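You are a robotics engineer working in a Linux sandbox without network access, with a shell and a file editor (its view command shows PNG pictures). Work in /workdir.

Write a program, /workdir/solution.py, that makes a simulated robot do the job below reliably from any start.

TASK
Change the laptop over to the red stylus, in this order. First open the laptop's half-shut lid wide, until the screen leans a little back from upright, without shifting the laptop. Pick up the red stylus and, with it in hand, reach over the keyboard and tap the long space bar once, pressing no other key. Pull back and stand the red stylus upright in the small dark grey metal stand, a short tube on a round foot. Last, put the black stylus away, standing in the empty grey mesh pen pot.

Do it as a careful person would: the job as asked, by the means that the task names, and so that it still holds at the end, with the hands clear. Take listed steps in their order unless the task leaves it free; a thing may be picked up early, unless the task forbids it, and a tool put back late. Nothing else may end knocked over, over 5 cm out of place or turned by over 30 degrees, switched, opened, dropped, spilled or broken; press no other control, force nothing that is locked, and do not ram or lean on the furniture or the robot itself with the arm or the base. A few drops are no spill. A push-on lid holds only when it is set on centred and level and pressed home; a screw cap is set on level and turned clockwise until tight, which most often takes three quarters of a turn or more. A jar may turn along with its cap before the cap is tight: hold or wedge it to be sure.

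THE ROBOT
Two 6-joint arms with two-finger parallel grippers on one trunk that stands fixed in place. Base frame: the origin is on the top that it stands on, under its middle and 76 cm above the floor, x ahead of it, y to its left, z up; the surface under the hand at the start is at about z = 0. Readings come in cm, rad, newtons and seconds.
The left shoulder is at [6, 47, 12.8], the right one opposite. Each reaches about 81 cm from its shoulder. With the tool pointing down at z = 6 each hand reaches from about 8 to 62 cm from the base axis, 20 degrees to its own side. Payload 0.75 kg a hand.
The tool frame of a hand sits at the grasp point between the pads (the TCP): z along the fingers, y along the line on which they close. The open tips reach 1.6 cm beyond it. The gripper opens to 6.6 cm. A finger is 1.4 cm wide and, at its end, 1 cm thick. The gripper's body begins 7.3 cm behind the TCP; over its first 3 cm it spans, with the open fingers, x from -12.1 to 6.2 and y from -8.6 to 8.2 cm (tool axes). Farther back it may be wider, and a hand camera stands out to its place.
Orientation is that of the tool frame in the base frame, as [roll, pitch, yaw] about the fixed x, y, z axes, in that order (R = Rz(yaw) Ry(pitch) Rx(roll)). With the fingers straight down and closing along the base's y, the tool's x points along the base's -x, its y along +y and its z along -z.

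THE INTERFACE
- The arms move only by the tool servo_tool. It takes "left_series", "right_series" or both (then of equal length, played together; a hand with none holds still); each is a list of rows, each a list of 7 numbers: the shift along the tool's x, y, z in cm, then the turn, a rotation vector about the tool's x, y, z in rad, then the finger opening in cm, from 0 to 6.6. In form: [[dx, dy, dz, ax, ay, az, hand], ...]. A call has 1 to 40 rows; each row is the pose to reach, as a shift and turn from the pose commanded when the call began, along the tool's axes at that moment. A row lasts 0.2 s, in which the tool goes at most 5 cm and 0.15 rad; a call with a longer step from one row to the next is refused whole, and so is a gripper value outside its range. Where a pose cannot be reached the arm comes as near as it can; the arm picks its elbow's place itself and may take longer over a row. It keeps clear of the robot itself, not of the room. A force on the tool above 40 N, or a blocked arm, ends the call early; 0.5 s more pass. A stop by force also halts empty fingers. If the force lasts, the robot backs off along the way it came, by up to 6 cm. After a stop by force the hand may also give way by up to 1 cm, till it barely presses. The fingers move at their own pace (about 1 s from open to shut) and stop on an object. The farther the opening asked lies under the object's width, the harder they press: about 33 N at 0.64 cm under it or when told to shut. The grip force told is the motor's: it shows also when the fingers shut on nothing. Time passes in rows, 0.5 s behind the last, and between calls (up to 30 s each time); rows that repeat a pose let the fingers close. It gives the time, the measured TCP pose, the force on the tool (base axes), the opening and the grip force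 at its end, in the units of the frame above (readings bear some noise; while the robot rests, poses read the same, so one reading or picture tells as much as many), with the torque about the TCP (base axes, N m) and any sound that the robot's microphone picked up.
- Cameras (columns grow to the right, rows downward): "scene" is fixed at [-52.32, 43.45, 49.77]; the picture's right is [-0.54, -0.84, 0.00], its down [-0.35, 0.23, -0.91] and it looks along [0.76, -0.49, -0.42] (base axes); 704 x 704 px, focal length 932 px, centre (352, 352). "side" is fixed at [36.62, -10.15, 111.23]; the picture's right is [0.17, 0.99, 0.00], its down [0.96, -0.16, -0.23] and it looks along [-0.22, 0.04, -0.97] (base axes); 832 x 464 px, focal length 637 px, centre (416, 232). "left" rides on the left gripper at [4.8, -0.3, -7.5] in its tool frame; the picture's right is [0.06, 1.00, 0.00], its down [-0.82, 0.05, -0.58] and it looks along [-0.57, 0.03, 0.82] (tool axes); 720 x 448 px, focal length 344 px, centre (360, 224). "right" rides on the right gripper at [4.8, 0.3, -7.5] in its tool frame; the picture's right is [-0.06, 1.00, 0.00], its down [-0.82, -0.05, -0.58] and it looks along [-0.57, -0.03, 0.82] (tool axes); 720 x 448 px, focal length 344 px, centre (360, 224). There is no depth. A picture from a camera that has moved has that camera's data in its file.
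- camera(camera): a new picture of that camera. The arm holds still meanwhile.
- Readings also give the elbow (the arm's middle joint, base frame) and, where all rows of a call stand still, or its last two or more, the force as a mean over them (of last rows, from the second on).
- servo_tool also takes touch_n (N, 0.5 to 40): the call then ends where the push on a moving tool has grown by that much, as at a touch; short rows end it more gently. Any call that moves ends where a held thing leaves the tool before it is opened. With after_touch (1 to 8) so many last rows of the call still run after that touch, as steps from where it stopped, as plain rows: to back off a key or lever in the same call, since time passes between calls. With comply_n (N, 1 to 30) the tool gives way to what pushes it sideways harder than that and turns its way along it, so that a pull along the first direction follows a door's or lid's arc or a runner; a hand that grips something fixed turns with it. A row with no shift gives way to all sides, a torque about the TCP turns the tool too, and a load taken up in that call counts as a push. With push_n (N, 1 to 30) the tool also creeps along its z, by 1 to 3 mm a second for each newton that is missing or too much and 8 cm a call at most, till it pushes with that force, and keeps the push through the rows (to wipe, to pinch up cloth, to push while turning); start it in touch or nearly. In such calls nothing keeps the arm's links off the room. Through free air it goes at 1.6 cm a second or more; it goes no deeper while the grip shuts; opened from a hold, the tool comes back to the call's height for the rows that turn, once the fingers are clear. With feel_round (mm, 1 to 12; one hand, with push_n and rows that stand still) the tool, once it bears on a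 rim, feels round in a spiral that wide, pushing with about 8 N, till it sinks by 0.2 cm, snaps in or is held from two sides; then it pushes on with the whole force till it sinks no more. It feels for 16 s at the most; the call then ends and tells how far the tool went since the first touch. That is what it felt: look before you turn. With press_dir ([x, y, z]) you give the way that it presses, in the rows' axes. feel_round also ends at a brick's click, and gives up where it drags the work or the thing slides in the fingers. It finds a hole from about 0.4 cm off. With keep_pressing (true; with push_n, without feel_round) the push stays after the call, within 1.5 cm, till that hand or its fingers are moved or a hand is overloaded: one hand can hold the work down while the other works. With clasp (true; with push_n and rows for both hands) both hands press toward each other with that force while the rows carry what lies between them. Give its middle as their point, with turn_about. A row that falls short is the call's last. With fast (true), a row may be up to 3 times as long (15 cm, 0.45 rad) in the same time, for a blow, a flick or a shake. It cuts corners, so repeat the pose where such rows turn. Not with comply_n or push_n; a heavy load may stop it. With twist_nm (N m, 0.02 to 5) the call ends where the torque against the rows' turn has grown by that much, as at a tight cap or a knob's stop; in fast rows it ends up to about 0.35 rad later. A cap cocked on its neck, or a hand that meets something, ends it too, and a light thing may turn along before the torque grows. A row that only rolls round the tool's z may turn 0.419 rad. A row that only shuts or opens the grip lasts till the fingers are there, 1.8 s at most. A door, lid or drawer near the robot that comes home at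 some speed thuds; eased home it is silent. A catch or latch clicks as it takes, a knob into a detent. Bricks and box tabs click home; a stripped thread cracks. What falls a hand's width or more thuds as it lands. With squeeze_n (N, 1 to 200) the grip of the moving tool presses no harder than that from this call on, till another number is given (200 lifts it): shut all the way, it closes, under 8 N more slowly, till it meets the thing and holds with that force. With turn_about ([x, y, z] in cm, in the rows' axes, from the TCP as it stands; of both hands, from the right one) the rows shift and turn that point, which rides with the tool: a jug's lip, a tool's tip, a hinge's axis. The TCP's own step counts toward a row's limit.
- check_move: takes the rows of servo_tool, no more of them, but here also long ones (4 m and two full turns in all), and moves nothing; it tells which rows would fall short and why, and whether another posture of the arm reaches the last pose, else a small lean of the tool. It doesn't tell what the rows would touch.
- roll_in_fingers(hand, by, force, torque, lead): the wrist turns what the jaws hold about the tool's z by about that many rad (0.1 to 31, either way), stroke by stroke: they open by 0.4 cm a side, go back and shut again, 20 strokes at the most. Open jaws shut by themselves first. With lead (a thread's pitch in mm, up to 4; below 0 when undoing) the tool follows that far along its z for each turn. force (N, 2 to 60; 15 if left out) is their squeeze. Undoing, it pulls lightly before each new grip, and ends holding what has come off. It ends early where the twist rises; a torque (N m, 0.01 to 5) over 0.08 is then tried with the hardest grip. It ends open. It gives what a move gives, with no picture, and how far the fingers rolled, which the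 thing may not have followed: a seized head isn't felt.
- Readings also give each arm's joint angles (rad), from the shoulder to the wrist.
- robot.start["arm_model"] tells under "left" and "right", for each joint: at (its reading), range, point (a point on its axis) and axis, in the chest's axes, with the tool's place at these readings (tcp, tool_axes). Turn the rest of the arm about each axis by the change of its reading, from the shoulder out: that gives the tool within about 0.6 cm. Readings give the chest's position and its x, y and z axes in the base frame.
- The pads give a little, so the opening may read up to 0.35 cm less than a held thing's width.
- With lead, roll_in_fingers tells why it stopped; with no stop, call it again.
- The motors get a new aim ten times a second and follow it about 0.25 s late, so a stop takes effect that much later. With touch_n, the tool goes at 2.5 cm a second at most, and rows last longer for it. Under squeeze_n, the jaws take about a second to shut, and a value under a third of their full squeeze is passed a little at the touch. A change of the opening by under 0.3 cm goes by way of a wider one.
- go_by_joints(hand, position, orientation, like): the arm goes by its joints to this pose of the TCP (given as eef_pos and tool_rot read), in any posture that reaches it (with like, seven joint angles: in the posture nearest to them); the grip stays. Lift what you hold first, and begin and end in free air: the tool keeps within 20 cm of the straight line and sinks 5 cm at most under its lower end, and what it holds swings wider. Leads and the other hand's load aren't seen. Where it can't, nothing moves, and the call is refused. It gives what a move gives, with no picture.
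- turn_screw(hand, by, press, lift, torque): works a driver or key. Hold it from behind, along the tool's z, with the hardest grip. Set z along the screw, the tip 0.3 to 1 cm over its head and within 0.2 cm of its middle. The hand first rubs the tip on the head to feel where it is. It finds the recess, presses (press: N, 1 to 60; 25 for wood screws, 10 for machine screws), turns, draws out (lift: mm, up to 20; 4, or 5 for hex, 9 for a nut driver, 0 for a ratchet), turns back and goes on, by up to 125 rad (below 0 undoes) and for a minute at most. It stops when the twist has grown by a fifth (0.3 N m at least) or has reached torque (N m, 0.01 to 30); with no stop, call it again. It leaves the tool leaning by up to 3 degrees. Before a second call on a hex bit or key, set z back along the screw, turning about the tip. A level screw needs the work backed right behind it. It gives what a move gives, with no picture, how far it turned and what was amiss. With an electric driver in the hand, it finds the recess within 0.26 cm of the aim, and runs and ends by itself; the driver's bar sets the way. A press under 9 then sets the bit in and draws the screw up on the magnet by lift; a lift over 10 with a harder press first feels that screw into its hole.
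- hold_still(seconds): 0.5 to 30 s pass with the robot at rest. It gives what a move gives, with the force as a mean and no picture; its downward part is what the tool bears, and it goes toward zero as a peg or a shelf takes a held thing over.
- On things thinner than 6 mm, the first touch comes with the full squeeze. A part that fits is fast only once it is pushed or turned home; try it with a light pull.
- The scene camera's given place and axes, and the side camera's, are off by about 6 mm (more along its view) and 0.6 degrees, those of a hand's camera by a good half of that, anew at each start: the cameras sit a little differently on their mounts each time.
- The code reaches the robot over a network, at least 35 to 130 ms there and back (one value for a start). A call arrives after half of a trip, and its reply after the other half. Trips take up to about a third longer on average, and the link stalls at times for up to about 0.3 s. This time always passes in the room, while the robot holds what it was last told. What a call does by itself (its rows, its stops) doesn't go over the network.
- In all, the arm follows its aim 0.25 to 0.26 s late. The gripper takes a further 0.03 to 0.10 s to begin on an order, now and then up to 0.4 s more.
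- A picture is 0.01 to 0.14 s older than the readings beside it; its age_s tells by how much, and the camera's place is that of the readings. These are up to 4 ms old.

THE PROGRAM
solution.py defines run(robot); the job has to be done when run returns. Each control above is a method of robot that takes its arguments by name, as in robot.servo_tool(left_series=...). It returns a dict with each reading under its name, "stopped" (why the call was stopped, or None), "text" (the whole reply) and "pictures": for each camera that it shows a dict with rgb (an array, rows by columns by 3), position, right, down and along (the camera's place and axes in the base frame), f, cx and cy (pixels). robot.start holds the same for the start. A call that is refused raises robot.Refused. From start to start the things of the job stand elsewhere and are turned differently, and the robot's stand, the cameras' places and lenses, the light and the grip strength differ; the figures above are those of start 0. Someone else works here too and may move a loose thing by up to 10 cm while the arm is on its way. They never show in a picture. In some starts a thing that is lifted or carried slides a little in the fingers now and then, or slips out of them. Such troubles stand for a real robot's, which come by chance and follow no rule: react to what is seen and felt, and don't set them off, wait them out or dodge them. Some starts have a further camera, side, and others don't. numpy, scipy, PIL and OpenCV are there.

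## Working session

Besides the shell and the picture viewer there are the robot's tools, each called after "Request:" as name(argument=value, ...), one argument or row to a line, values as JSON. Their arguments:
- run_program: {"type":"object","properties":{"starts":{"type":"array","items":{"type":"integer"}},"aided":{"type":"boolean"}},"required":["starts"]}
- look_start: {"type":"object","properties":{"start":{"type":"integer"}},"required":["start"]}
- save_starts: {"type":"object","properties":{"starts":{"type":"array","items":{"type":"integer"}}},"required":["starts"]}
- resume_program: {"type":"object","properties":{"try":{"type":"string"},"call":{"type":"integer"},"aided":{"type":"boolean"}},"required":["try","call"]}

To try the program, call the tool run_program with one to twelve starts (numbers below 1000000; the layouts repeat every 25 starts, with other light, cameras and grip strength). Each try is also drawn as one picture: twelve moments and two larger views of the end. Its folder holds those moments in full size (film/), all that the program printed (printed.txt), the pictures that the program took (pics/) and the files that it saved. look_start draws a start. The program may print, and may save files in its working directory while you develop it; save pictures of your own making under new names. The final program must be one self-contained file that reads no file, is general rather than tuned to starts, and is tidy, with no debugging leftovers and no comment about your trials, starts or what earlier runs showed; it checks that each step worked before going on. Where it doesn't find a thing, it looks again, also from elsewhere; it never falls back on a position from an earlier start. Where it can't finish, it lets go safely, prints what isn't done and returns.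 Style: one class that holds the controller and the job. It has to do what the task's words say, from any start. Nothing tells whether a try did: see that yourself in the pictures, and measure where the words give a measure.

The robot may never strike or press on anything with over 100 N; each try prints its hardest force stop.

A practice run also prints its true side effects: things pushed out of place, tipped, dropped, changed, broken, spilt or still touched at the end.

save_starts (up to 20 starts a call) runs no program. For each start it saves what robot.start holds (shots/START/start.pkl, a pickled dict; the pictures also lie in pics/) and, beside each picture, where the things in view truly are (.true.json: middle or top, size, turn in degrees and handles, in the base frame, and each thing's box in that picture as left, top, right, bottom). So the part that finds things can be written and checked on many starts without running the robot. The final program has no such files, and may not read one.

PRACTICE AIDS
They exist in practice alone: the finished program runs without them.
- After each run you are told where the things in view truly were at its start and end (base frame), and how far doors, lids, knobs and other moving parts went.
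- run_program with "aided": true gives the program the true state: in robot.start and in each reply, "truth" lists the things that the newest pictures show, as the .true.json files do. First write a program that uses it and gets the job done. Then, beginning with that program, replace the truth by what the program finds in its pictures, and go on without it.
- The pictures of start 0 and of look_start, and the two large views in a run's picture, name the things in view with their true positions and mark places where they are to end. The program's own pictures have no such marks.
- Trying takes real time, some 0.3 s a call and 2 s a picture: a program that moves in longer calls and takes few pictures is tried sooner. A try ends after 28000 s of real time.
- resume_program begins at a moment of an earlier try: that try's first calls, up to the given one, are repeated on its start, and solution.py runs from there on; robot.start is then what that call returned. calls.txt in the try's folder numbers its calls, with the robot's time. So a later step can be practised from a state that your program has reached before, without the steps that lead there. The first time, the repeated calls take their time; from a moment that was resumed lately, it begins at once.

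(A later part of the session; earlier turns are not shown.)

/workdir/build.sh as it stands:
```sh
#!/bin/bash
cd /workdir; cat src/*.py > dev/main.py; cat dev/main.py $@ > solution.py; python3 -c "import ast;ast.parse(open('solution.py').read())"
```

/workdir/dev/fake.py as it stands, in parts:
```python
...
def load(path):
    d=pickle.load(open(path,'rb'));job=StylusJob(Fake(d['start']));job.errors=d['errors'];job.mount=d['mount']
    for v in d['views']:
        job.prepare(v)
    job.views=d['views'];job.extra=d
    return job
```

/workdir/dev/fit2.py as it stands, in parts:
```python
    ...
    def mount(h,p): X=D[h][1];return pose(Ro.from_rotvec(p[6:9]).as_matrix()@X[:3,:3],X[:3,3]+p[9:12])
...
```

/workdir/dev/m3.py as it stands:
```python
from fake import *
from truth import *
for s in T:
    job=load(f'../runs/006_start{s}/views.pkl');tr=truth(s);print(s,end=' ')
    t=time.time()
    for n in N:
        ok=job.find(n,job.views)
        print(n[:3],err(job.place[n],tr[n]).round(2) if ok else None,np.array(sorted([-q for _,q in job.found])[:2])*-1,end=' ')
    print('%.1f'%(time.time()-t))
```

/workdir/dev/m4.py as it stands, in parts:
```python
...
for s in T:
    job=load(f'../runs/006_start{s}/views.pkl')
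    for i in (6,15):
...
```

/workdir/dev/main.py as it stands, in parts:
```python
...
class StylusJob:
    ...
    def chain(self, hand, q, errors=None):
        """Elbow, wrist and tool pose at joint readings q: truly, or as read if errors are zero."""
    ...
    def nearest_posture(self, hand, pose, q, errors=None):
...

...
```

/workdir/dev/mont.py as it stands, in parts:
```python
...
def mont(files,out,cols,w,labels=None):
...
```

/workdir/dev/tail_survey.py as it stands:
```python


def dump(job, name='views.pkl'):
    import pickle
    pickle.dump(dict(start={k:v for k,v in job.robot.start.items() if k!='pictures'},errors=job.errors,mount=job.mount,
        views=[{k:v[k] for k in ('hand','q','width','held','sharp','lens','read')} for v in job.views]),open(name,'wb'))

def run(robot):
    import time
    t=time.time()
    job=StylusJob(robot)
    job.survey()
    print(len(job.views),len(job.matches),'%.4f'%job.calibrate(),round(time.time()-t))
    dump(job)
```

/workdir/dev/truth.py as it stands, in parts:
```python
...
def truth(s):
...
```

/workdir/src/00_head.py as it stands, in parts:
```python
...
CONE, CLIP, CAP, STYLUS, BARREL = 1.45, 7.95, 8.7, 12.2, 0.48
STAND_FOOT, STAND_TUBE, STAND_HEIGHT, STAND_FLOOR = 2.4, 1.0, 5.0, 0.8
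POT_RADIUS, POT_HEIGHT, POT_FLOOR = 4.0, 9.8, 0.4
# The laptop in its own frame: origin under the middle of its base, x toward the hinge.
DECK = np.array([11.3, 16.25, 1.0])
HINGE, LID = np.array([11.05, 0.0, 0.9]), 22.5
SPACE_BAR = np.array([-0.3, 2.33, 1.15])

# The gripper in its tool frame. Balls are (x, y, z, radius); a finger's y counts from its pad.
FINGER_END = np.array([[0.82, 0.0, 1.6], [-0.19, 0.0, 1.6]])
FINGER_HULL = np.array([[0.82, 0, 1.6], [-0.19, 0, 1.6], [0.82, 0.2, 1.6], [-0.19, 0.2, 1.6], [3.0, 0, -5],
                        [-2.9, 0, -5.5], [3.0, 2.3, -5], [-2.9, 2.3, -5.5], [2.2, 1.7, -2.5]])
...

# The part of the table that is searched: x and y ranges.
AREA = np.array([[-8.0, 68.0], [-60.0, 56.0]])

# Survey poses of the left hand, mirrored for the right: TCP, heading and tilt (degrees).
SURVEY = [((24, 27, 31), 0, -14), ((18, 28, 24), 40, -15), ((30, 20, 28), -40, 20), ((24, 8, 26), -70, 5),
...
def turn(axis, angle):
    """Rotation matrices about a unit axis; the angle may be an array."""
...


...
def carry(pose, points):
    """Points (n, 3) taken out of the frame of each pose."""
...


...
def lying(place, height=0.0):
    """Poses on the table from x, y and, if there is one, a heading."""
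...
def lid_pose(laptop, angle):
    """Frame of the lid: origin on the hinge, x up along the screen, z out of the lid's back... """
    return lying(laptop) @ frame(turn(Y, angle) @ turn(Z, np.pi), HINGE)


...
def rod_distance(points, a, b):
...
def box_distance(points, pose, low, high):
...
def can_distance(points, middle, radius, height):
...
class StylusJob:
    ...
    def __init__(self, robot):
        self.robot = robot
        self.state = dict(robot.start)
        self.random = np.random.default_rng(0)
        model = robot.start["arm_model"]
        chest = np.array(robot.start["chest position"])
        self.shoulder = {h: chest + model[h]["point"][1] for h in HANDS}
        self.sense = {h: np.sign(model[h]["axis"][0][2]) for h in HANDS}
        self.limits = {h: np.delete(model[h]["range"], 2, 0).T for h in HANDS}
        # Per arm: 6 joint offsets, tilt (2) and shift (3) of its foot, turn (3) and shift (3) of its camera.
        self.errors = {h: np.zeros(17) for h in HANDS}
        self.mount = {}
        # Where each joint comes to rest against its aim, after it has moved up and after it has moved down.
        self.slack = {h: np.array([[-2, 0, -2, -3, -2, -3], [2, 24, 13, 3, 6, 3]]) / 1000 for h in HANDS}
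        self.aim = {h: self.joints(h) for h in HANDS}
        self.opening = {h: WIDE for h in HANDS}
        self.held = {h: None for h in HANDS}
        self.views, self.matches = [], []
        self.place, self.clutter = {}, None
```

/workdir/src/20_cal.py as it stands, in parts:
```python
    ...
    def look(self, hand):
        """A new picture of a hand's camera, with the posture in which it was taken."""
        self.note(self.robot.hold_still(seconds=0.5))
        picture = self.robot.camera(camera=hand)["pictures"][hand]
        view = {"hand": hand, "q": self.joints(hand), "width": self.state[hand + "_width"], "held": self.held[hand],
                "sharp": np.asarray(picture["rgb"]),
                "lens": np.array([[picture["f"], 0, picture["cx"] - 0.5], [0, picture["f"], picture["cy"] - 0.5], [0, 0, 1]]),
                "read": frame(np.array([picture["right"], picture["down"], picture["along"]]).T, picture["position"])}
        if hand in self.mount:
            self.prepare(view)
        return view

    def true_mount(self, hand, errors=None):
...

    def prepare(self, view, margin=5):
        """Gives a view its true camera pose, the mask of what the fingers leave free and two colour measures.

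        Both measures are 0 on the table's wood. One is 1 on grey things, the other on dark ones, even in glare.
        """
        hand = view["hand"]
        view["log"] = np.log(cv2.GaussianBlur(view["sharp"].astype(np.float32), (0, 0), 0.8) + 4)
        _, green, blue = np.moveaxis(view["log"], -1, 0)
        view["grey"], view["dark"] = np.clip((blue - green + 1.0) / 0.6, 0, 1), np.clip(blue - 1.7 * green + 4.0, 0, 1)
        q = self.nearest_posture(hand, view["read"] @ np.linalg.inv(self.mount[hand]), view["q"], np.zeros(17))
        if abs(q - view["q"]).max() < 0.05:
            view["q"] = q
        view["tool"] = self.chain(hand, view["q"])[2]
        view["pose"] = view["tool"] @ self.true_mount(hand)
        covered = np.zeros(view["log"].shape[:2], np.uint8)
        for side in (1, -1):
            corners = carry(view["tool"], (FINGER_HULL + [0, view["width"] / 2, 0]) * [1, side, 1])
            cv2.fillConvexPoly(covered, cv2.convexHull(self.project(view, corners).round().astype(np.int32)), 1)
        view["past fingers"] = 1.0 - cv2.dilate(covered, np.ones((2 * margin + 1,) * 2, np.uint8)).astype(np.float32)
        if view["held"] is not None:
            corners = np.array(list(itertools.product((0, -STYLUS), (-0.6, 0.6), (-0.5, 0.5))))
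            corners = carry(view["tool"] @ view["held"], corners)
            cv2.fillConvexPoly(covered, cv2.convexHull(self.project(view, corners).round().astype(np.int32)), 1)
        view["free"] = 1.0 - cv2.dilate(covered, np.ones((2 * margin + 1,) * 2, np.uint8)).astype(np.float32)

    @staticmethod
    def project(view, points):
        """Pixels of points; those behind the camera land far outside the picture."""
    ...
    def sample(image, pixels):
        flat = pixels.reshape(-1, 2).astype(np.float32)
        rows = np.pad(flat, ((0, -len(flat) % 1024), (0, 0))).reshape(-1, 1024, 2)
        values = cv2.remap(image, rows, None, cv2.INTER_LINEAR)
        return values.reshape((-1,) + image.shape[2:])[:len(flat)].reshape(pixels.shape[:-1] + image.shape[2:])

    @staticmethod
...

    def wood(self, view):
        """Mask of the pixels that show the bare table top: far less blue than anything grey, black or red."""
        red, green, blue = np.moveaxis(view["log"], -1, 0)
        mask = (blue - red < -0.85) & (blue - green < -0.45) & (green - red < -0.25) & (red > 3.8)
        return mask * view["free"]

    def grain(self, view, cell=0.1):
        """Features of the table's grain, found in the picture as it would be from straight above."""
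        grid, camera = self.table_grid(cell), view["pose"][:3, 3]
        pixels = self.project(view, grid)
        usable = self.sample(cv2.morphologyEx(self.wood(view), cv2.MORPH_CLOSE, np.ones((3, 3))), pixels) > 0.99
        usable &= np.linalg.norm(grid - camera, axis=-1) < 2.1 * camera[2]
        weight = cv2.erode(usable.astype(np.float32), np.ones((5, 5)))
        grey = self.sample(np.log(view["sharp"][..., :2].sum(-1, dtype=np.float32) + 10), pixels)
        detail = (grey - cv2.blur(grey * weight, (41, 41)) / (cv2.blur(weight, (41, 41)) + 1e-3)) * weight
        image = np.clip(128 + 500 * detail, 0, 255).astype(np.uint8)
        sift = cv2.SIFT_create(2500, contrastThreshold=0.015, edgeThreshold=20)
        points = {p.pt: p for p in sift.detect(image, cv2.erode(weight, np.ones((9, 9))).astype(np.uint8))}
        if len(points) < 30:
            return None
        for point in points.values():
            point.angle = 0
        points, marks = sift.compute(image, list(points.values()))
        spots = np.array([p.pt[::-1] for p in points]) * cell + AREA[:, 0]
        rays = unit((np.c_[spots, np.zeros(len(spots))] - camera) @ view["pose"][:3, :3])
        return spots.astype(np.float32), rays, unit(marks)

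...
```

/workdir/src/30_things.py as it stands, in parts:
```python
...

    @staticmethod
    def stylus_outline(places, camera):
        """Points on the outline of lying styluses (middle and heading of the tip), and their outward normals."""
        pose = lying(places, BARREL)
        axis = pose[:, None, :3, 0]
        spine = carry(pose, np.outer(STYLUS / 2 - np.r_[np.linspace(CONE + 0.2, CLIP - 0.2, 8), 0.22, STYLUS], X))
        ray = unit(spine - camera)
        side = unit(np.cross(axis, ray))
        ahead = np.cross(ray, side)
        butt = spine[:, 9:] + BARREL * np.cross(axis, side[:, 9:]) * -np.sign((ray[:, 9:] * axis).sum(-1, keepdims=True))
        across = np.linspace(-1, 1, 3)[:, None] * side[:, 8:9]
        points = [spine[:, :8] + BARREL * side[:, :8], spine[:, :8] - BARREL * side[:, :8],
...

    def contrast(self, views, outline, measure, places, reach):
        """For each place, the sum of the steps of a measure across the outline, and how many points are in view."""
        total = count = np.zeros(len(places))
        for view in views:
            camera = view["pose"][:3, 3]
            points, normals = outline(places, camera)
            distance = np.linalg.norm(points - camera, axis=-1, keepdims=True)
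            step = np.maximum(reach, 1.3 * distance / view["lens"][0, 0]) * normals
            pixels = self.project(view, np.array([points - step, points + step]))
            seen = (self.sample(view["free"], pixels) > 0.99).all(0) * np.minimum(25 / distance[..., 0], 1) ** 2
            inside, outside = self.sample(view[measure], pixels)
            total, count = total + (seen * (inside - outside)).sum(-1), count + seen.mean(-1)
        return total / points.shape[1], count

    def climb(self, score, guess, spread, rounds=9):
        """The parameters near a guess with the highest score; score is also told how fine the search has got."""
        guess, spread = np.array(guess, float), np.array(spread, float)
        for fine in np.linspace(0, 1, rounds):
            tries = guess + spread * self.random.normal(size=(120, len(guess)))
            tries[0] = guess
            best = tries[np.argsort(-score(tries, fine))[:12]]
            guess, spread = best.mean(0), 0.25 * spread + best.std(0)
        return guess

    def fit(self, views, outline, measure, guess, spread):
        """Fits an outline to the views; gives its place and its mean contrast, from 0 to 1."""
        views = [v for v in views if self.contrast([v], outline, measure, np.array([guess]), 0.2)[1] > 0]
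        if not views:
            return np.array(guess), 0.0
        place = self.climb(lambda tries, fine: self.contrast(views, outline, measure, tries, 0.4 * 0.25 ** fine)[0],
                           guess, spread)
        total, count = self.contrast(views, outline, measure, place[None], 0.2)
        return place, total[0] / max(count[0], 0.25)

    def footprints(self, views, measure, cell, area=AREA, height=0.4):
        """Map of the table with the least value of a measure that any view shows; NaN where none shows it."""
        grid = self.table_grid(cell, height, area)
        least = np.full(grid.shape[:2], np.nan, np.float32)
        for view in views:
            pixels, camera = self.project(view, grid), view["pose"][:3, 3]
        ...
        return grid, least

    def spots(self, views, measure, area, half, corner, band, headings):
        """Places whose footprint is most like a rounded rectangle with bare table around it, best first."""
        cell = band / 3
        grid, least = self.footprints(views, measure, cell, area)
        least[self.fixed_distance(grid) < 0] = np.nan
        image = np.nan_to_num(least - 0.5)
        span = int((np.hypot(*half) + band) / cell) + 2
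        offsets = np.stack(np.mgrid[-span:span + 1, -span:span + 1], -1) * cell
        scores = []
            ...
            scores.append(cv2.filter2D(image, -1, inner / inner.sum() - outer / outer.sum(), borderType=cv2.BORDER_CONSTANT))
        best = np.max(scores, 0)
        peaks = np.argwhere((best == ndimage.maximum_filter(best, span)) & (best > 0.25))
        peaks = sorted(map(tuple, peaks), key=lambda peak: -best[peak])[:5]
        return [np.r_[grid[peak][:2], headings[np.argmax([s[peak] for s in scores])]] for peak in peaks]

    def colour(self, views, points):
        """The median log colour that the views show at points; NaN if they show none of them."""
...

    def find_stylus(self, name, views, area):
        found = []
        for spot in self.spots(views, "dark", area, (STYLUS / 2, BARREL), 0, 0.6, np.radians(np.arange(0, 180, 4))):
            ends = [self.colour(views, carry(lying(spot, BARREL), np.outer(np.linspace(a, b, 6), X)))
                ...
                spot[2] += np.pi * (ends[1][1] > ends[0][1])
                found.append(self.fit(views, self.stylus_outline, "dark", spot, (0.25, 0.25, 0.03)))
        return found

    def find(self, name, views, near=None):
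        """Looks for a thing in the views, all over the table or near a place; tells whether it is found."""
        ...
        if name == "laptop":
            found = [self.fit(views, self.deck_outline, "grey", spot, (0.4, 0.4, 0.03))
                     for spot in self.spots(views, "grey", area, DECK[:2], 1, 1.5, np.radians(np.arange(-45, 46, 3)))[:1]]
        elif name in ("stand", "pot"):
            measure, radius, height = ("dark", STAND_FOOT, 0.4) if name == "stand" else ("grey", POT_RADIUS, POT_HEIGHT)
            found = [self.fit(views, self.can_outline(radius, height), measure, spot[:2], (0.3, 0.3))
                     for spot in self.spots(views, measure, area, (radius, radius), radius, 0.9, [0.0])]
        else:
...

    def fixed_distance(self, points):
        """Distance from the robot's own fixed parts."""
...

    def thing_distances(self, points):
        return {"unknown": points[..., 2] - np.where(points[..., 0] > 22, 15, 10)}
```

View /tmp/a.png

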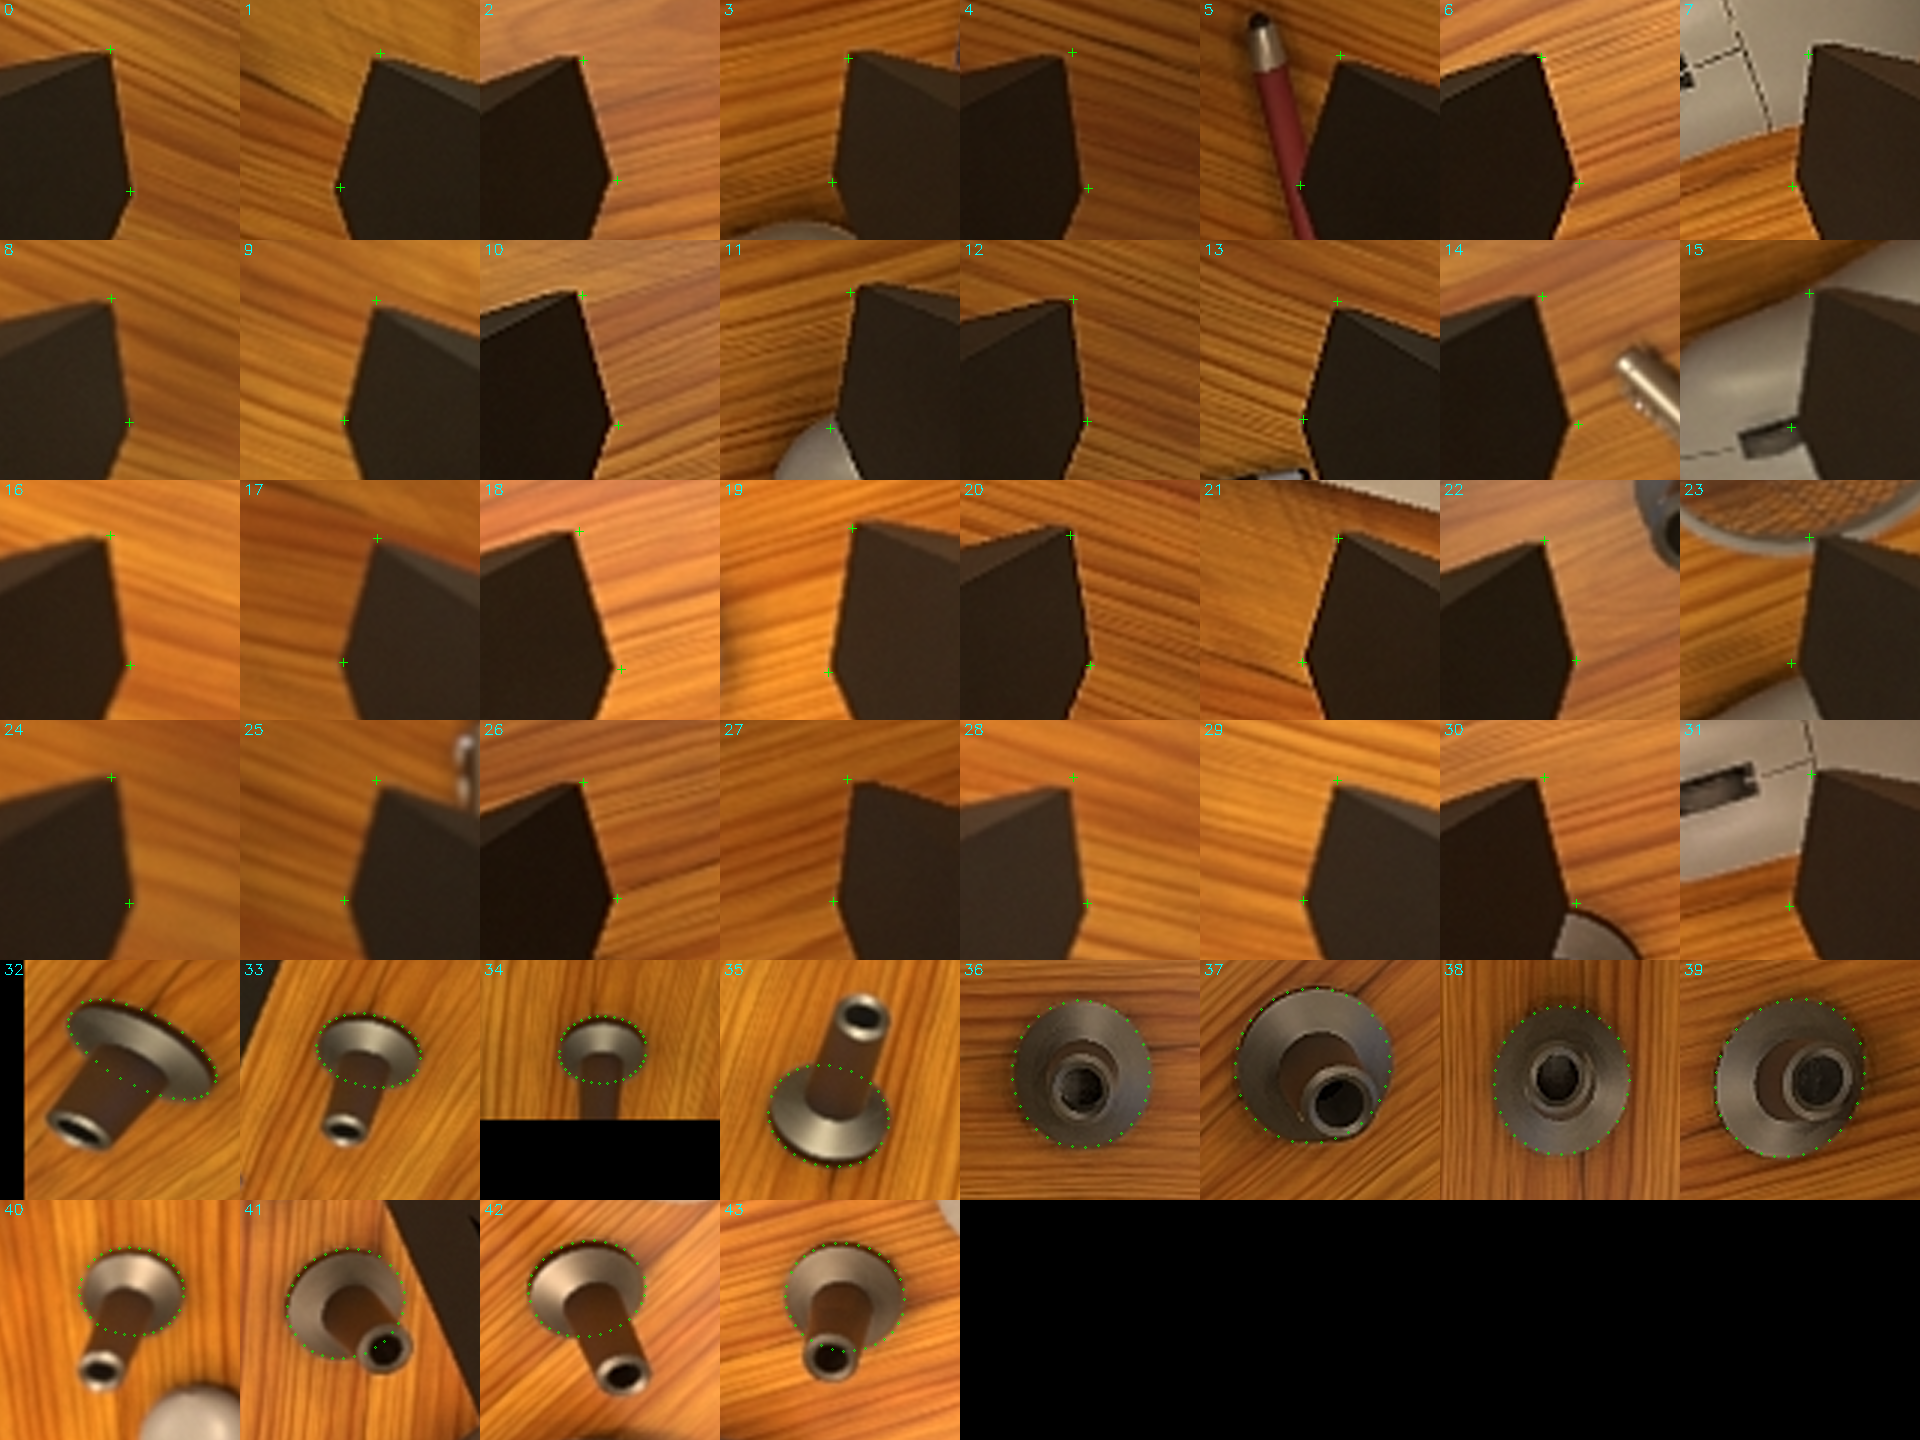

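```bash
cd /workdir && python3 - <<'E'
p='src/30_things.py';s=open(p).read()
a=s.index('    @staticmethod\n    def can_outline');b=s.index('    @staticmethod\n    def deck_outline')
s=s[:a]+'''    @staticmethod
    def can_outline(radius, foot, top):
        """The outline of an upright can: its foot on the near side, its top on the far side."""
        def outline(places, camera):
            normals = turn(Z, np.linspace(0, 2 * np.pi, 32, endpoint=False)) @ X
            points = lying(places)[:, None, :3, 3] + radius * normals
            far = ((points - camera) * normals).sum(-1, keepdims=True) > 0
            return points + np.where(far, top, foot) * Z, np.broadcast_to(normals, points.shape)
        return outline

'''+s[b:]
a=s.index('    def contrast');b=s.index('    def climb')
s=s[:a]+'''    def shape(self, name):
        """The outlines of a thing, each with the colour measure that is higher inside it."""
        return {"laptop": [(self.deck_outline, "grey")],
                "stand": [(self.can_outline(STAND_FOOT, 0, 0.35), "grey"), (self.can_outline(STAND_FOOT, 0, 0.35), "dark"),
                          (self.can_outline(STAND_HOLE, STAND_HEIGHT - 0.1, STAND_HEIGHT - 0.1), "dark")],
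                "pot": [(self.can_outline(POT_RADIUS, 0, POT_HEIGHT), "grey")],
                }.get(name, [(self.stylus_outline, "dark"), (self.stylus_outline, "grey")])

    def contrast(self, views, shape, places, reach):
        """For each place, the steps of the colour measures across the outlines and the share in view, summed over views."""
        total = count = np.zeros(len(places))
        for view, (outline, measure) in itertools.product(views, shape):
            camera = view["pose"][:3, 3]
            points, normals = outline(places, camera)
            distance = np.linalg.norm(points - camera, axis=-1, keepdims=True)
            step = np.maximum(reach, 1.3 * distance / view["lens"][0, 0]) * normals
            pixels = self.project(view, np.array([points - step, points + step]))
            seen = (self.sample(view["free"], pixels) > 0.99).all(0) * np.minimum(25 / distance[..., 0], 1) ** 2
            inside, outside = self.sample(view[measure], pixels)
            total, count = total + (seen * (inside - outside)).mean(-1), count + seen.mean(-1)
        return total / len(shape), count / len(shape)

'''+s[b:]
a=s.index('    def fit(');b=s.index('    def footprints')
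s=s[:a]+'''    def fit(self, views, shape, guess, spread):
        """Fits a shape to the views that show most of it; gives its place and its mean contrast, from 0 to 1."""
        shown = [self.contrast([view], shape, np.array([guess]), 0.2)[1][0] for view in views]
        views = [views[i] for i in np.argsort(shown)[::-1][:7] if shown[i] > 0]
        place = self.climb(lambda tries, fine: self.contrast(views, shape, tries, 0.4 * 0.25 ** fine)[0], guess, spread)
        total, count = self.contrast(views, shape, place[None], 0.2)
        return place, total[0] / max(count[0], 0.25)

'''+s[b:]
s=s.replace('''        least[self.fixed_distance(grid) < 0] = np.nan
        image = np.nan_to_num(least - 0.5)
''','''        fixed = self.fixed_distance(grid)
        image = np.nan_to_num(least - 0.5) * (fixed > 0)
''').replace("best = np.max(scores, 0)","best = np.max(scores, 0) * (fixed > min(half))").replace("[:5]\n","[:4]\n")
s=s.replace('self.fit(views, self.stylus_outline, "dark", spot,','self.fit(views, self.shape(name), spot,')
s=s.replace('self.fit(views, self.deck_outline, "grey", spot,','self.fit(views, self.shape(name), spot,')
s=s.replace('''            measure, radius, height = ("dark", STAND_FOOT, 0.4) if name == "stand" else ("grey", POT_RADIUS, POT_HEIGHT)
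            found = [self.fit(views, self.can_outline(radius, height), measure, spot[:2], (0.3, 0.3))
''','''            measure, radius = ("dark", STAND_FOOT) if name == "stand" else ("grey", POT_RADIUS)
            found = [self.fit(views, self.shape(name), spot[:2], (0.3, 0.3))
''')
a=s.index('    def thing_distances')
s=s[:a]+'''    def map_clutter(self, views):
        """Distances to all else that stands on the table: the space over its footprints through which no wood shows."""
        grid, least = self.footprints(views, "grey", 0.5)
        self.clutter = None
        known = np.min([self.fixed_distance(grid), *self.thing_distances(grid).values()], 0) < 1.2
        covered = ndimage.binary_opening((np.nan_to_num(least, nan=1) > 0.6) & ~known, np.ones((3, 3)))
        cells = covered[::2, ::2] | covered[1::2, 1::2]
        columns = grid[::2, ::2][cells][:, None] * [1, 1, 0] + 0.25 + np.outer(np.arange(CLUTTER_HEIGHT), Z)
        solid = np.ones(columns.shape[:2], bool)
        for view in views:
            pixels = self.project(view, columns)
            bare = cv2.erode(((view["grey"] < 0.3) & (view["dark"] < 0.3)) * view["free"], np.ones((3, 3)))
            solid &= self.sample(bare, pixels) < 0.99
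        space = np.zeros(cells.shape + (CLUTTER_HEIGHT + 12,), bool)
        space[cells, :CLUTTER_HEIGHT] = np.cumprod(solid, 1)
        self.clutter = ndimage.distance_transform_edt(~space) - 0.7

    def thing_distances(self, points):
        """Distances of points from each thing whose place is known."""
        if not self.place:
            return {"unknown": points[..., 2] - np.where(points[..., 0] > 22, 15, 10)}
        gaps = {}
        for name, place in self.place.items():
            if name == "laptop":
                gaps[name] = box_distance(points, lying(place), -DECK, DECK + [0, 0.8, 0.2])
                gaps["lid"] = box_distance(points, lid_pose(place, self.lid), [0, -DECK[1], 0], [LID, DECK[1], 0.6])
            elif name == "stand":
                gaps[name] = np.minimum(can_distance(points, place, STAND_FOOT, 1.0),
                                        can_distance(points, place, STAND_TUBE, STAND_HEIGHT))
            elif name == "pot":
                wall = abs(np.linalg.norm(points[..., :2] - place, axis=-1) - POT_RADIUS + 0.1)
                gaps[name] = np.hypot(wall, np.maximum(points[..., 2] - POT_HEIGHT, 0)) - 0.15
            else:
                gaps[name] = rod_distance(points, *carry(lying(place, BARREL), np.outer([-0.5, 0.5], STYLUS * X))) - BARREL
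        for name, holder in self.stowed.items():
            gaps[name] = can_distance(points, self.place[holder], 1.3 if holder == "stand" else 5.0, STYLUS + 1)
        if self.clutter is not None:
            cells = np.moveaxis(points - np.r_[AREA[:, 0], 0] - 0.25, -1, 0)
            gaps["clutter"] = ndimage.map_coordinates(self.clutter, cells, order=1, mode="nearest")
        return gaps
'''
open(p,'w').write(s)
p='src/00_head.py';s=open(p).read()
s=s.replace("STAND_FOOT, STAND_TUBE, STAND_HEIGHT, STAND_FLOOR = 2.4, 1.0, 5.0, 0.8","STAND_FOOT, STAND_TUBE, STAND_HOLE, STAND_HEIGHT = 2.4, 1.0, 0.65, 5.0")
s=s.replace("# Survey poses","CLUTTER_HEIGHT = 16\n\n# Survey poses").replace("56.0]])\n\nCL","56.0]])\nCL").replace("that is searched: x and y ranges.","that is searched (x and y ranges), and how tall other things on it may be.")
s=s.replace("self.place, self.clutter = {}, None","self.place, self.stowed, self.clutter = {}, {}, None\n        self.lid = np.radians(35)")
s=s.replace("z out of the lid's back... ","z out of the lid's back.")
s=s.replace("DECK = np.array([11.3,","DECK = np.array([11.4,")
open(p,'w').write(s)
p='src/10_kin.py';s=open(p).read()
open(p,'w').write(s)
E
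./build.sh dev/tail_survey.py; cd dev;  cat >> m3.py <<'E'
    t=time.time();job.map_clutter(job.views)
    h=(job.clutter<0).sum(2)
    globals().setdefault('ims',[]).append(cv2.resize(cv2.applyColorMap((h[::-1,::-1]*15).astype(np.uint8),cv2.COLORMAP_JET),None,fx=4,fy=4,interpolation=0))
    pickle.dump((job.place,job.clutter),open(f'/workdir/dev/place{s}.pkl','wb'))
print(time.time()-t)
from mont import mont
mont(ims,'/tmp/a.png',4,464)
E
python3 m3.py
```

```text
0 red [ 0.4  -0.1  -0.03] [0.82] bla [ 0.58 -0.2  -0.35] [0.78] sta [ 0.47 -0.36] [0.38 0.06] pot [ 0.37 -0.58] [0.8  0.14] lap [ 0.61 -0.46 -0.45] [0.54] 7.9
1 red [ 0.13 -0.16  0.74] [0.82] bla [ 0.04 -0.18 -0.21] [0.68] sta [ 0.28 -0.23] [0.4  0.16] pot [ 0.39 -0.08] [0.74 0.14] lap [0.22 0.01 0.39] [0.53] 6.7
5 red [ 0.93 -0.2   0.84] [0.8] bla [ 0.75 -0.24  0.29] [0.58 0.52] sta [ 1.27 -0.15] [0.45 0.19] pot [1.38 0.06] [0.79 0.11] lap [ 1.1  -0.18  0.17] [0.37] 6.9
7 red [-0.39 -0.19  0.23] [0.67] bla [-0.3   0.17  0.19] [0.87] sta [-0.45  0.08] [0.34 0.22] pot [-0.31  0.04] [0.54 0.15] lap [-0.55  0.15  0.28] [0.44] 6.6
9 red [ 0.06  0.13 -0.04] [0.75] bla [-0.12 -0.04 -0.18] [0.8] sta [-0.24  0.12] [0.47 0.14] pot [-0.03  0.26] [0.62 0.24] lap [-0.25  0.12  0.13] [0.38] 6.7
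12 red [ 0.02 -0.13 -0.6 ] [0.69] bla [0.19 0.23 0.84] [0.78] sta [-0.22  0.01] [0.35 0.17] pot [-0.19 -0.03] [0.62 0.17] lap [-0.13  0.04 -0.27] [0.41] 6.7
17 red [ 0.11 -0.26  1.2 ] [0.77] bla [-0.04 -0.03  1.32] [0.65 0.02] sta [0.15 0.09] [0.39 0.17] pot [0.36 0.43] [0.82 0.13] lap [-0.16  0.62  0.93] [0.5] 7.3
19 red [ 0.84 -0.08 -0.06] [0.61] bla [ 0.97 -0.14 -0.19] [0.6] sta [ 0.54 -0.05] [0.38 0.17] pot [ 0.46 -0.22] [0.66 0.12] lap [ 0.62 -0.24 -0.25] [0.46] 7.1
0.22740435600280762
```

View /tmp/a.png

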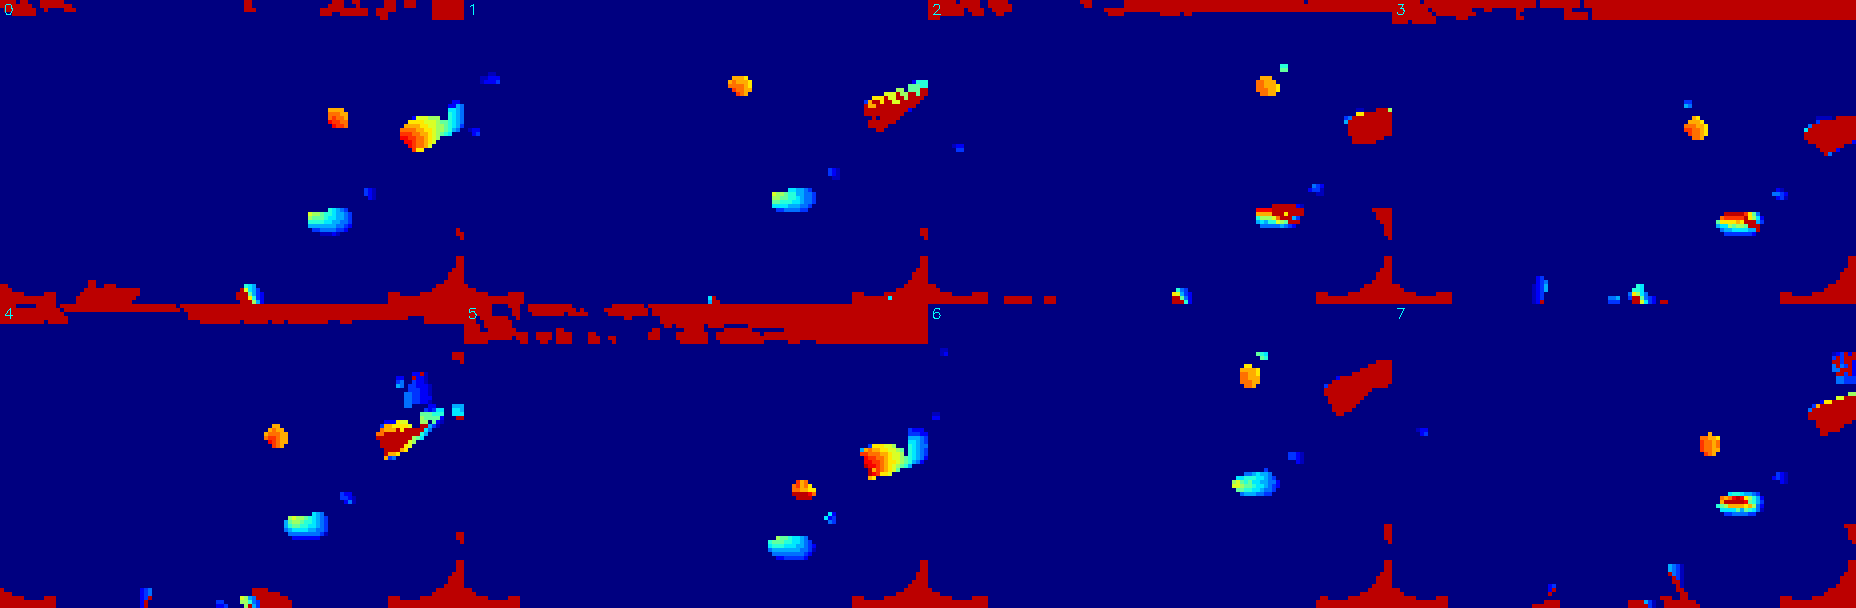

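```bash
cd /workdir && python3 - <<'E'
p='src/30_things.py';s=open(p).read()
s=s.replace('''        covered = ndimage.binary_opening(''','''        known |= can_distance(grid, self.place["pot"], POT_RADIUS, 1) < 0
        covered = ndimage.binary_opening(''')
s=s.replace('''        solid = np.ones(columns.shape[:2], bool)
''','''        # What stands freely is not much taller than it is wide.
        width = 2 * ndimage.maximum_filter(ndimage.distance_transform_edt(cells), 9)[cells]
        solid = np.arange(CLUTTER_HEIGHT) < 1.2 * width[:, None]
''')
s=s.replace('''        return [np.r_[grid[peak][:2], headings''','''        self.peaks=[best[p] for p in peaks]
        return [np.r_[grid[peak][:2], headings''')
s=s.replace('self.spots(views, "dark", area, (STYLUS','self.spots(views, "either", area, (STYLUS').replace('("dark", STAND_FOOT) if','("either", STAND_FOOT) if')
open(p,'w').write(s)
p='src/20_cal.py';s=open(p).read()
s=s.replace('''1.7 * green + 4.0, 0, 1)
''','''1.7 * green + 4.0, 0, 1)
        view["either"] = np.maximum(view["grey"], view["dark"])
''')
open(p,'w').write(s)
E
./build.sh dev/tail_survey.py; cd dev; cat > m5.py <<'E'
from fake import *
from truth import *
for s in T:
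    job=load(f'../runs/006_start{s}/views.pkl');tr=truth(s);print(s,end=' ')
    for n in ('black','stand'):
        ok=job.find(n,job.views)
        print(np.array(job.peaks),[(p[:2].round().tolist(),round(float(q),2)) for p,q in job.found],end=' ')
    sh=job.shape('stand');print([round(float(np.divide(*job.contrast(job.views,[x],job.place['stand'][None],.15))[0]),2) for x in sh])
E
python3 m5.py
```

```text
0 [0.77 0.77 0.47 0.46] [([10.0, 26.0], 0.78)] [0.61 0.57 0.52 0.48] [([22.0, -3.0], 0.38), ([13.0, -24.0], 0.13), ([13.0, -30.0], 0.11), ([19.0, -36.0], 0.24)] [0.37, 0.43, 0.27]
1 [0.8  0.77 0.46 0.45] [([16.0, 17.0], 0.68)] [0.7  0.61 0.56 0.54] [([17.0, -15.0], 0.4), ([18.0, -23.0], 0.12), ([18.0, -30.0], 0.13), ([48.0, 50.0], 0.02)] [0.36, 0.45, 0.24]
5 [0.8  0.76 0.55 0.47] [([24.0, 29.0], 0.58), ([31.0, 52.0], 0.37)] [0.87 0.58 0.47 0.47] [([25.0, -27.0], 0.45), ([14.0, -28.0], 0.17), ([20.0, -41.0], 0.24), ([21.0, -42.0], -0.02)] [0.52, 0.42, 0.23]
7 [0.78 0.75 0.48 0.48] [([13.0, 10.0], 0.87), ([29.0, 53.0], 0.34)] [0.82 0.55 0.49 0.47] [([24.0, -19.0], 0.34), ([12.0, -28.0], 0.17), ([18.0, -40.0], 0.22), ([32.0, -10.0], 0.07)] [0.34, 0.4, 0.24]
9 [0.79 0.75 0.64 0.63] [([17.0, 38.0], 0.8), ([23.0, -59.0], 0.51)] [0.65 0.56 0.53 0.51] [([9.0, -10.0], 0.47), ([12.0, -18.0], 0.12), ([40.0, -53.0], 0.06), ([13.0, -24.0], 0.1)] [0.44, 0.32, 0.48]
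12 [0.76 0.74 0.47 0.45] [([4.0, 28.0], 0.78)] [0.65 0.55 0.48 0.46] [([21.0, -11.0], 0.35), ([8.0, -24.0], 0.11), ([7.0, -30.0], 0.11), ([27.0, -5.0], 0.06)] [0.29, 0.37, 0.3]
17 [0.78 0.76 0.47 0.46] [([20.0, 21.0], 0.65), ([45.0, -55.0], 0.47)] [0.6  0.57 0.51 0.47] [([22.0, -23.0], 0.11), ([29.0, -8.0], 0.39), ([24.0, -30.0], 0.1), ([29.0, -36.0], 0.15)] [0.37, 0.42, 0.19]
19 [0.81 0.8  0.54 0.49] [([25.0, 19.0], 0.6), ([36.0, 52.0], 0.37)] [0.64 0.6  0.52 0.48] [([16.0, -5.0], 0.38), ([18.0, -28.0], 0.14), ([19.0, -35.0], 0.13), ([24.0, -41.0], 0.19)] [0.45, 0.39, 0.28]
```

```bash
cd /workdir && python3 - <<'E'
p='src/20_cal.py';s=open(p).read()
a=s.index('    def prepare(');b=s.index('    @staticmethod\n    def project')
s=s[:a]+'''    def prepare(self, view, margin=5):
        """Gives a view its true camera pose and the mask of what the fingers and their load leave free."""
        hand = view["hand"]
        q = self.nearest_posture(hand, view["read"] @ np.linalg.inv(self.mount[hand]), view["q"], np.zeros(17))
        if abs(q - view["q"]).max() < 0.05:
            view["q"] = q
        view["tool"] = self.chain(hand, view["q"])[2]
        view["pose"] = view["tool"] @ self.true_mount(hand)
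        hulls = [(FINGER_HULL + [0, view["width"] / 2, 0]) * [1, side, 1] for side in (1, -1)]
        if view["held"] is not None:
            hulls.append(carry(view["held"], np.array(list(itertools.product((0, -STYLUS), (-0.6, 0.6), (-0.5, 0.5))))))
        free = np.full(view["rgb"].shape[:2], 255, np.uint8)
        for hull in hulls:
            cv2.fillConvexPoly(free, cv2.convexHull(self.project(view, carry(view["tool"], hull)).round().astype(np.int32)), 0)
        view["free"] = cv2.erode(free, np.ones((2 * margin + 1,) * 2, np.uint8))

    @staticmethod
    def measures(rgb):
        """Images of what sets things off from the wood: being grey, dark even in glare, either, in shade or red."""
        red, green, blue = np.moveaxis(np.log(cv2.GaussianBlur(rgb.astype(np.float32), (0, 0), 0.8) + 4), -1, 0)
        grey, dark = (blue - green + 1.0) / 0.6, blue - 1.7 * green + 4.0
        images = {"grey": grey, "dark": dark, "either": np.maximum(grey, dark), "shade": (5.2 - green) / 2,
                  "red": (red - green - 0.2) / 0.9,
                  "wood": (blue - red < -0.85) & (blue - green < -0.45) & (green - red < -0.25) & (red > 3.8)}
        return {name: (255.0 * np.clip(image, 0, 1)).round().astype(np.uint8) for name, image in images.items()}

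'''+s[b:]
s=s.replace('''                "sharp": np.asarray(picture["rgb"]),
''','''                "rgb": rgb, **self.measures(rgb),
''').replace('''        view = {"hand": hand, "q"''','''        rgb = np.asarray(picture["rgb"], np.uint8)
        view = {"hand": hand, "q"''')
s=s.replace('''        values = cv2.remap(image, rows, None, cv2.INTER_LINEAR)
        return values.reshape((-1,) + image.shape[2:])[:len(flat)].reshape(pixels.shape[:-1] + image.shape[2:])
''','''        values = cv2.remap(image, rows, None, cv2.INTER_LINEAR).ravel()[:len(flat)].reshape(pixels.shape[:-1])
        return values / np.float32(255) if image.dtype == np.uint8 else values
''')
a=s.index('    def wood(');b=s.index('    def grain(')
s=s[:a]+s[b:]
s=s.replace('cv2.morphologyEx(self.wood(view), cv2','cv2.morphologyEx(view["wood"] & view["free"], cv2').replace('view["sharp"]','view["rgb"]')
open(p,'w').write(s)

p='src/30_things.py';s=open(p).read()
a=s.index('    def colour(');b=s.index('    def fixed_distance')
s=s[:a]+'''    def value(self, views, measure, points):
        """The median of a measure that the views show at points; NaN if they don't show them."""
        seen = []
        for view in views:
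            pixels = self.project(view, points)
            seen.extend(self.sample(view[measure], pixels)[self.sample(view["free"], pixels) > 0.99])
        return np.median(seen) if len(seen) > len(points) / 2 else np.nan

    def stylus_spots(self, name, views, area):
        """Places of thin, long things with a dark barrel of the right colour, turned so that the light cap is behind."""
        for spot in self.spots(views, "either", area, (STYLUS / 2, BARREL), 0, 0.6, np.radians(np.arange(0, 180, 4))):
            rear, middle, front = (carry(lying(spot, BARREL), np.outer(np.linspace(a, b, 7), X))
                                   for a, b in ((-4.2, -3.0), (-1.5, 1.5), (3.0, 4.2)))
            step = self.value(views, "shade", front) - self.value(views, "shade", rear)
            if (abs(step) > 0.1 and self.value(views, "dark", middle) > 0.6
                    and (self.value(views, "red", middle) > 0.5) == (name == "red")):
                yield spot + [0, 0, np.pi * (step < 0)]

    def find(self, name, views, near=None):
        """Looks for a thing in the views, all over the table or near a place; tells whether it is found."""
        area = AREA if near is None else np.add.outer(near[:2], (-19, 19))
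        if name == "laptop":
            spots = self.spots(views, "grey", area, DECK[:2], 1, 1.5, np.radians(np.arange(-45, 46, 3)))[:1]
        elif name in ("stand", "pot"):
            measure, radius = ("either", STAND_FOOT) if name == "stand" else ("grey", POT_RADIUS)
            spots = [spot[:2] for spot in self.spots(views, measure, area, (radius, radius), radius, 0.9, [0.0])]
        else:
            spots = self.stylus_spots(name, views, area)
        self.found = found = [self.fit(views, self.shape(name), spot, [0.3, 0.3, 0.03][:len(spot)]) for spot in spots]
        place, quality = max(found, key=lambda pair: pair[1], default=(None, 0))
        if quality > CLEAR_ENOUGH[name]:
            self.place[name] = place
        return quality > CLEAR_ENOUGH[name]

'''+s[b:]
s=s.replace('STAND_HEIGHT - 0.1), "dark")]','STAND_HEIGHT - 0.1), "shade")]')
s=s.replace('''cv2.erode(((view["grey"] < 0.3) & (view["dark"] < 0.3)) * view["free"], np.ones((3, 3)))''','''cv2.erode((view["either"] < 75) * view["free"], np.ones((3, 3)))''')
open(p,'w').write(s)
p='src/00_head.py';s=open(p).read()
s=s.replace("SPACE_BAR = np.array([-0.3, 2.33, 1.15])\n","""SPACE_BAR = np.array([-0.3, 2.33, 1.15])
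# The contrast along its outline from which a thing counts as found.
CLEAR_ENOUGH = {"laptop": 0.25, "red": 0.4, "black": 0.4, "stand": 0.27, "pot": 0.35}
""")
open(p,'w').write(s)
p='dev/fake.py';s=open(p).read()
s=s.replace("        job.prepare(v)","        v['rgb']=v.get('rgb',v.get('sharp'));v.update(job.measures(v['rgb']));job.prepare(v)")
open(p,'w').write(s)
E
sed -i "s/'sharp'/'rgb'/" dev/tail_survey.py; ./build.sh dev/tail_survey.py; cd dev; python3 m3.py
```

```text
0 red [ 0.4  -0.1  -0.05] [0.83] bla [ 0.57 -0.2  -0.38] [0.78] sta [ 0.48 -0.35] [0.47 0.17] pot [ 0.37 -0.58] [0.81 0.14] lap [ 0.61 -0.45 -0.44] [0.54] 7.8
1 red [ 0.13 -0.15  0.74] [0.82] bla [ 0.04 -0.18 -0.16] [0.69] sta [ 0.3  -0.24] [0.46 0.13] pot [ 0.39 -0.08] [0.75 0.15] lap [0.22 0.01 0.39] [0.53] 8.5
5 red [ 0.93 -0.21  0.75] [0.8] bla [ 0.76 -0.24  0.31] [0.58] sta [ 1.28 -0.12] [0.51 0.16] pot [1.39 0.05] [0.79 0.12] lap [ 1.09 -0.16  0.18] [0.37] 6.9
7 red [-0.39 -0.19  0.19] [0.67] bla [-0.3   0.17  0.25] [0.87] sta [-0.45  0.08] [0.44 0.15] pot [-0.31  0.04] [0.54 0.15] lap [-0.55  0.15  0.3 ] [0.44] 8.4
9 red [ 0.06  0.13 -0.06] [0.75] bla [-0.12 -0.04 -0.13] [0.8] sta [-0.23  0.14] [0.5  0.11] pot [-0.04  0.27] [0.63 0.24] lap [-0.25  0.12  0.12] [0.38] 8.1
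12 red [ 0.01 -0.13 -0.6 ] [0.69] bla [0.19 0.23 0.82] [0.78] sta [-0.2   0.03] [0.44 0.11] pot [-0.19 -0.03] [0.62 0.17] lap [-0.13  0.03 -0.28] [0.41] 9.2
17 red [ 0.1  -0.26  1.23] [0.77] bla [-0.04 -0.03  1.31] [0.65] sta [0.13 0.1 ] [0.49 0.12] pot [0.36 0.42] [0.83 0.13] lap [-0.16  0.62  0.92] [0.5] 7.4
19 red [ 0.84 -0.08 -0.06] [0.61] bla [ 0.97 -0.14 -0.19] [0.6] sta [ 0.55 -0.05] [0.47 0.14] pot [ 0.45 -0.22] [0.66 0.12] lap [ 0.62 -0.24 -0.23] [0.46] 9.1
0.2815282344818115
```

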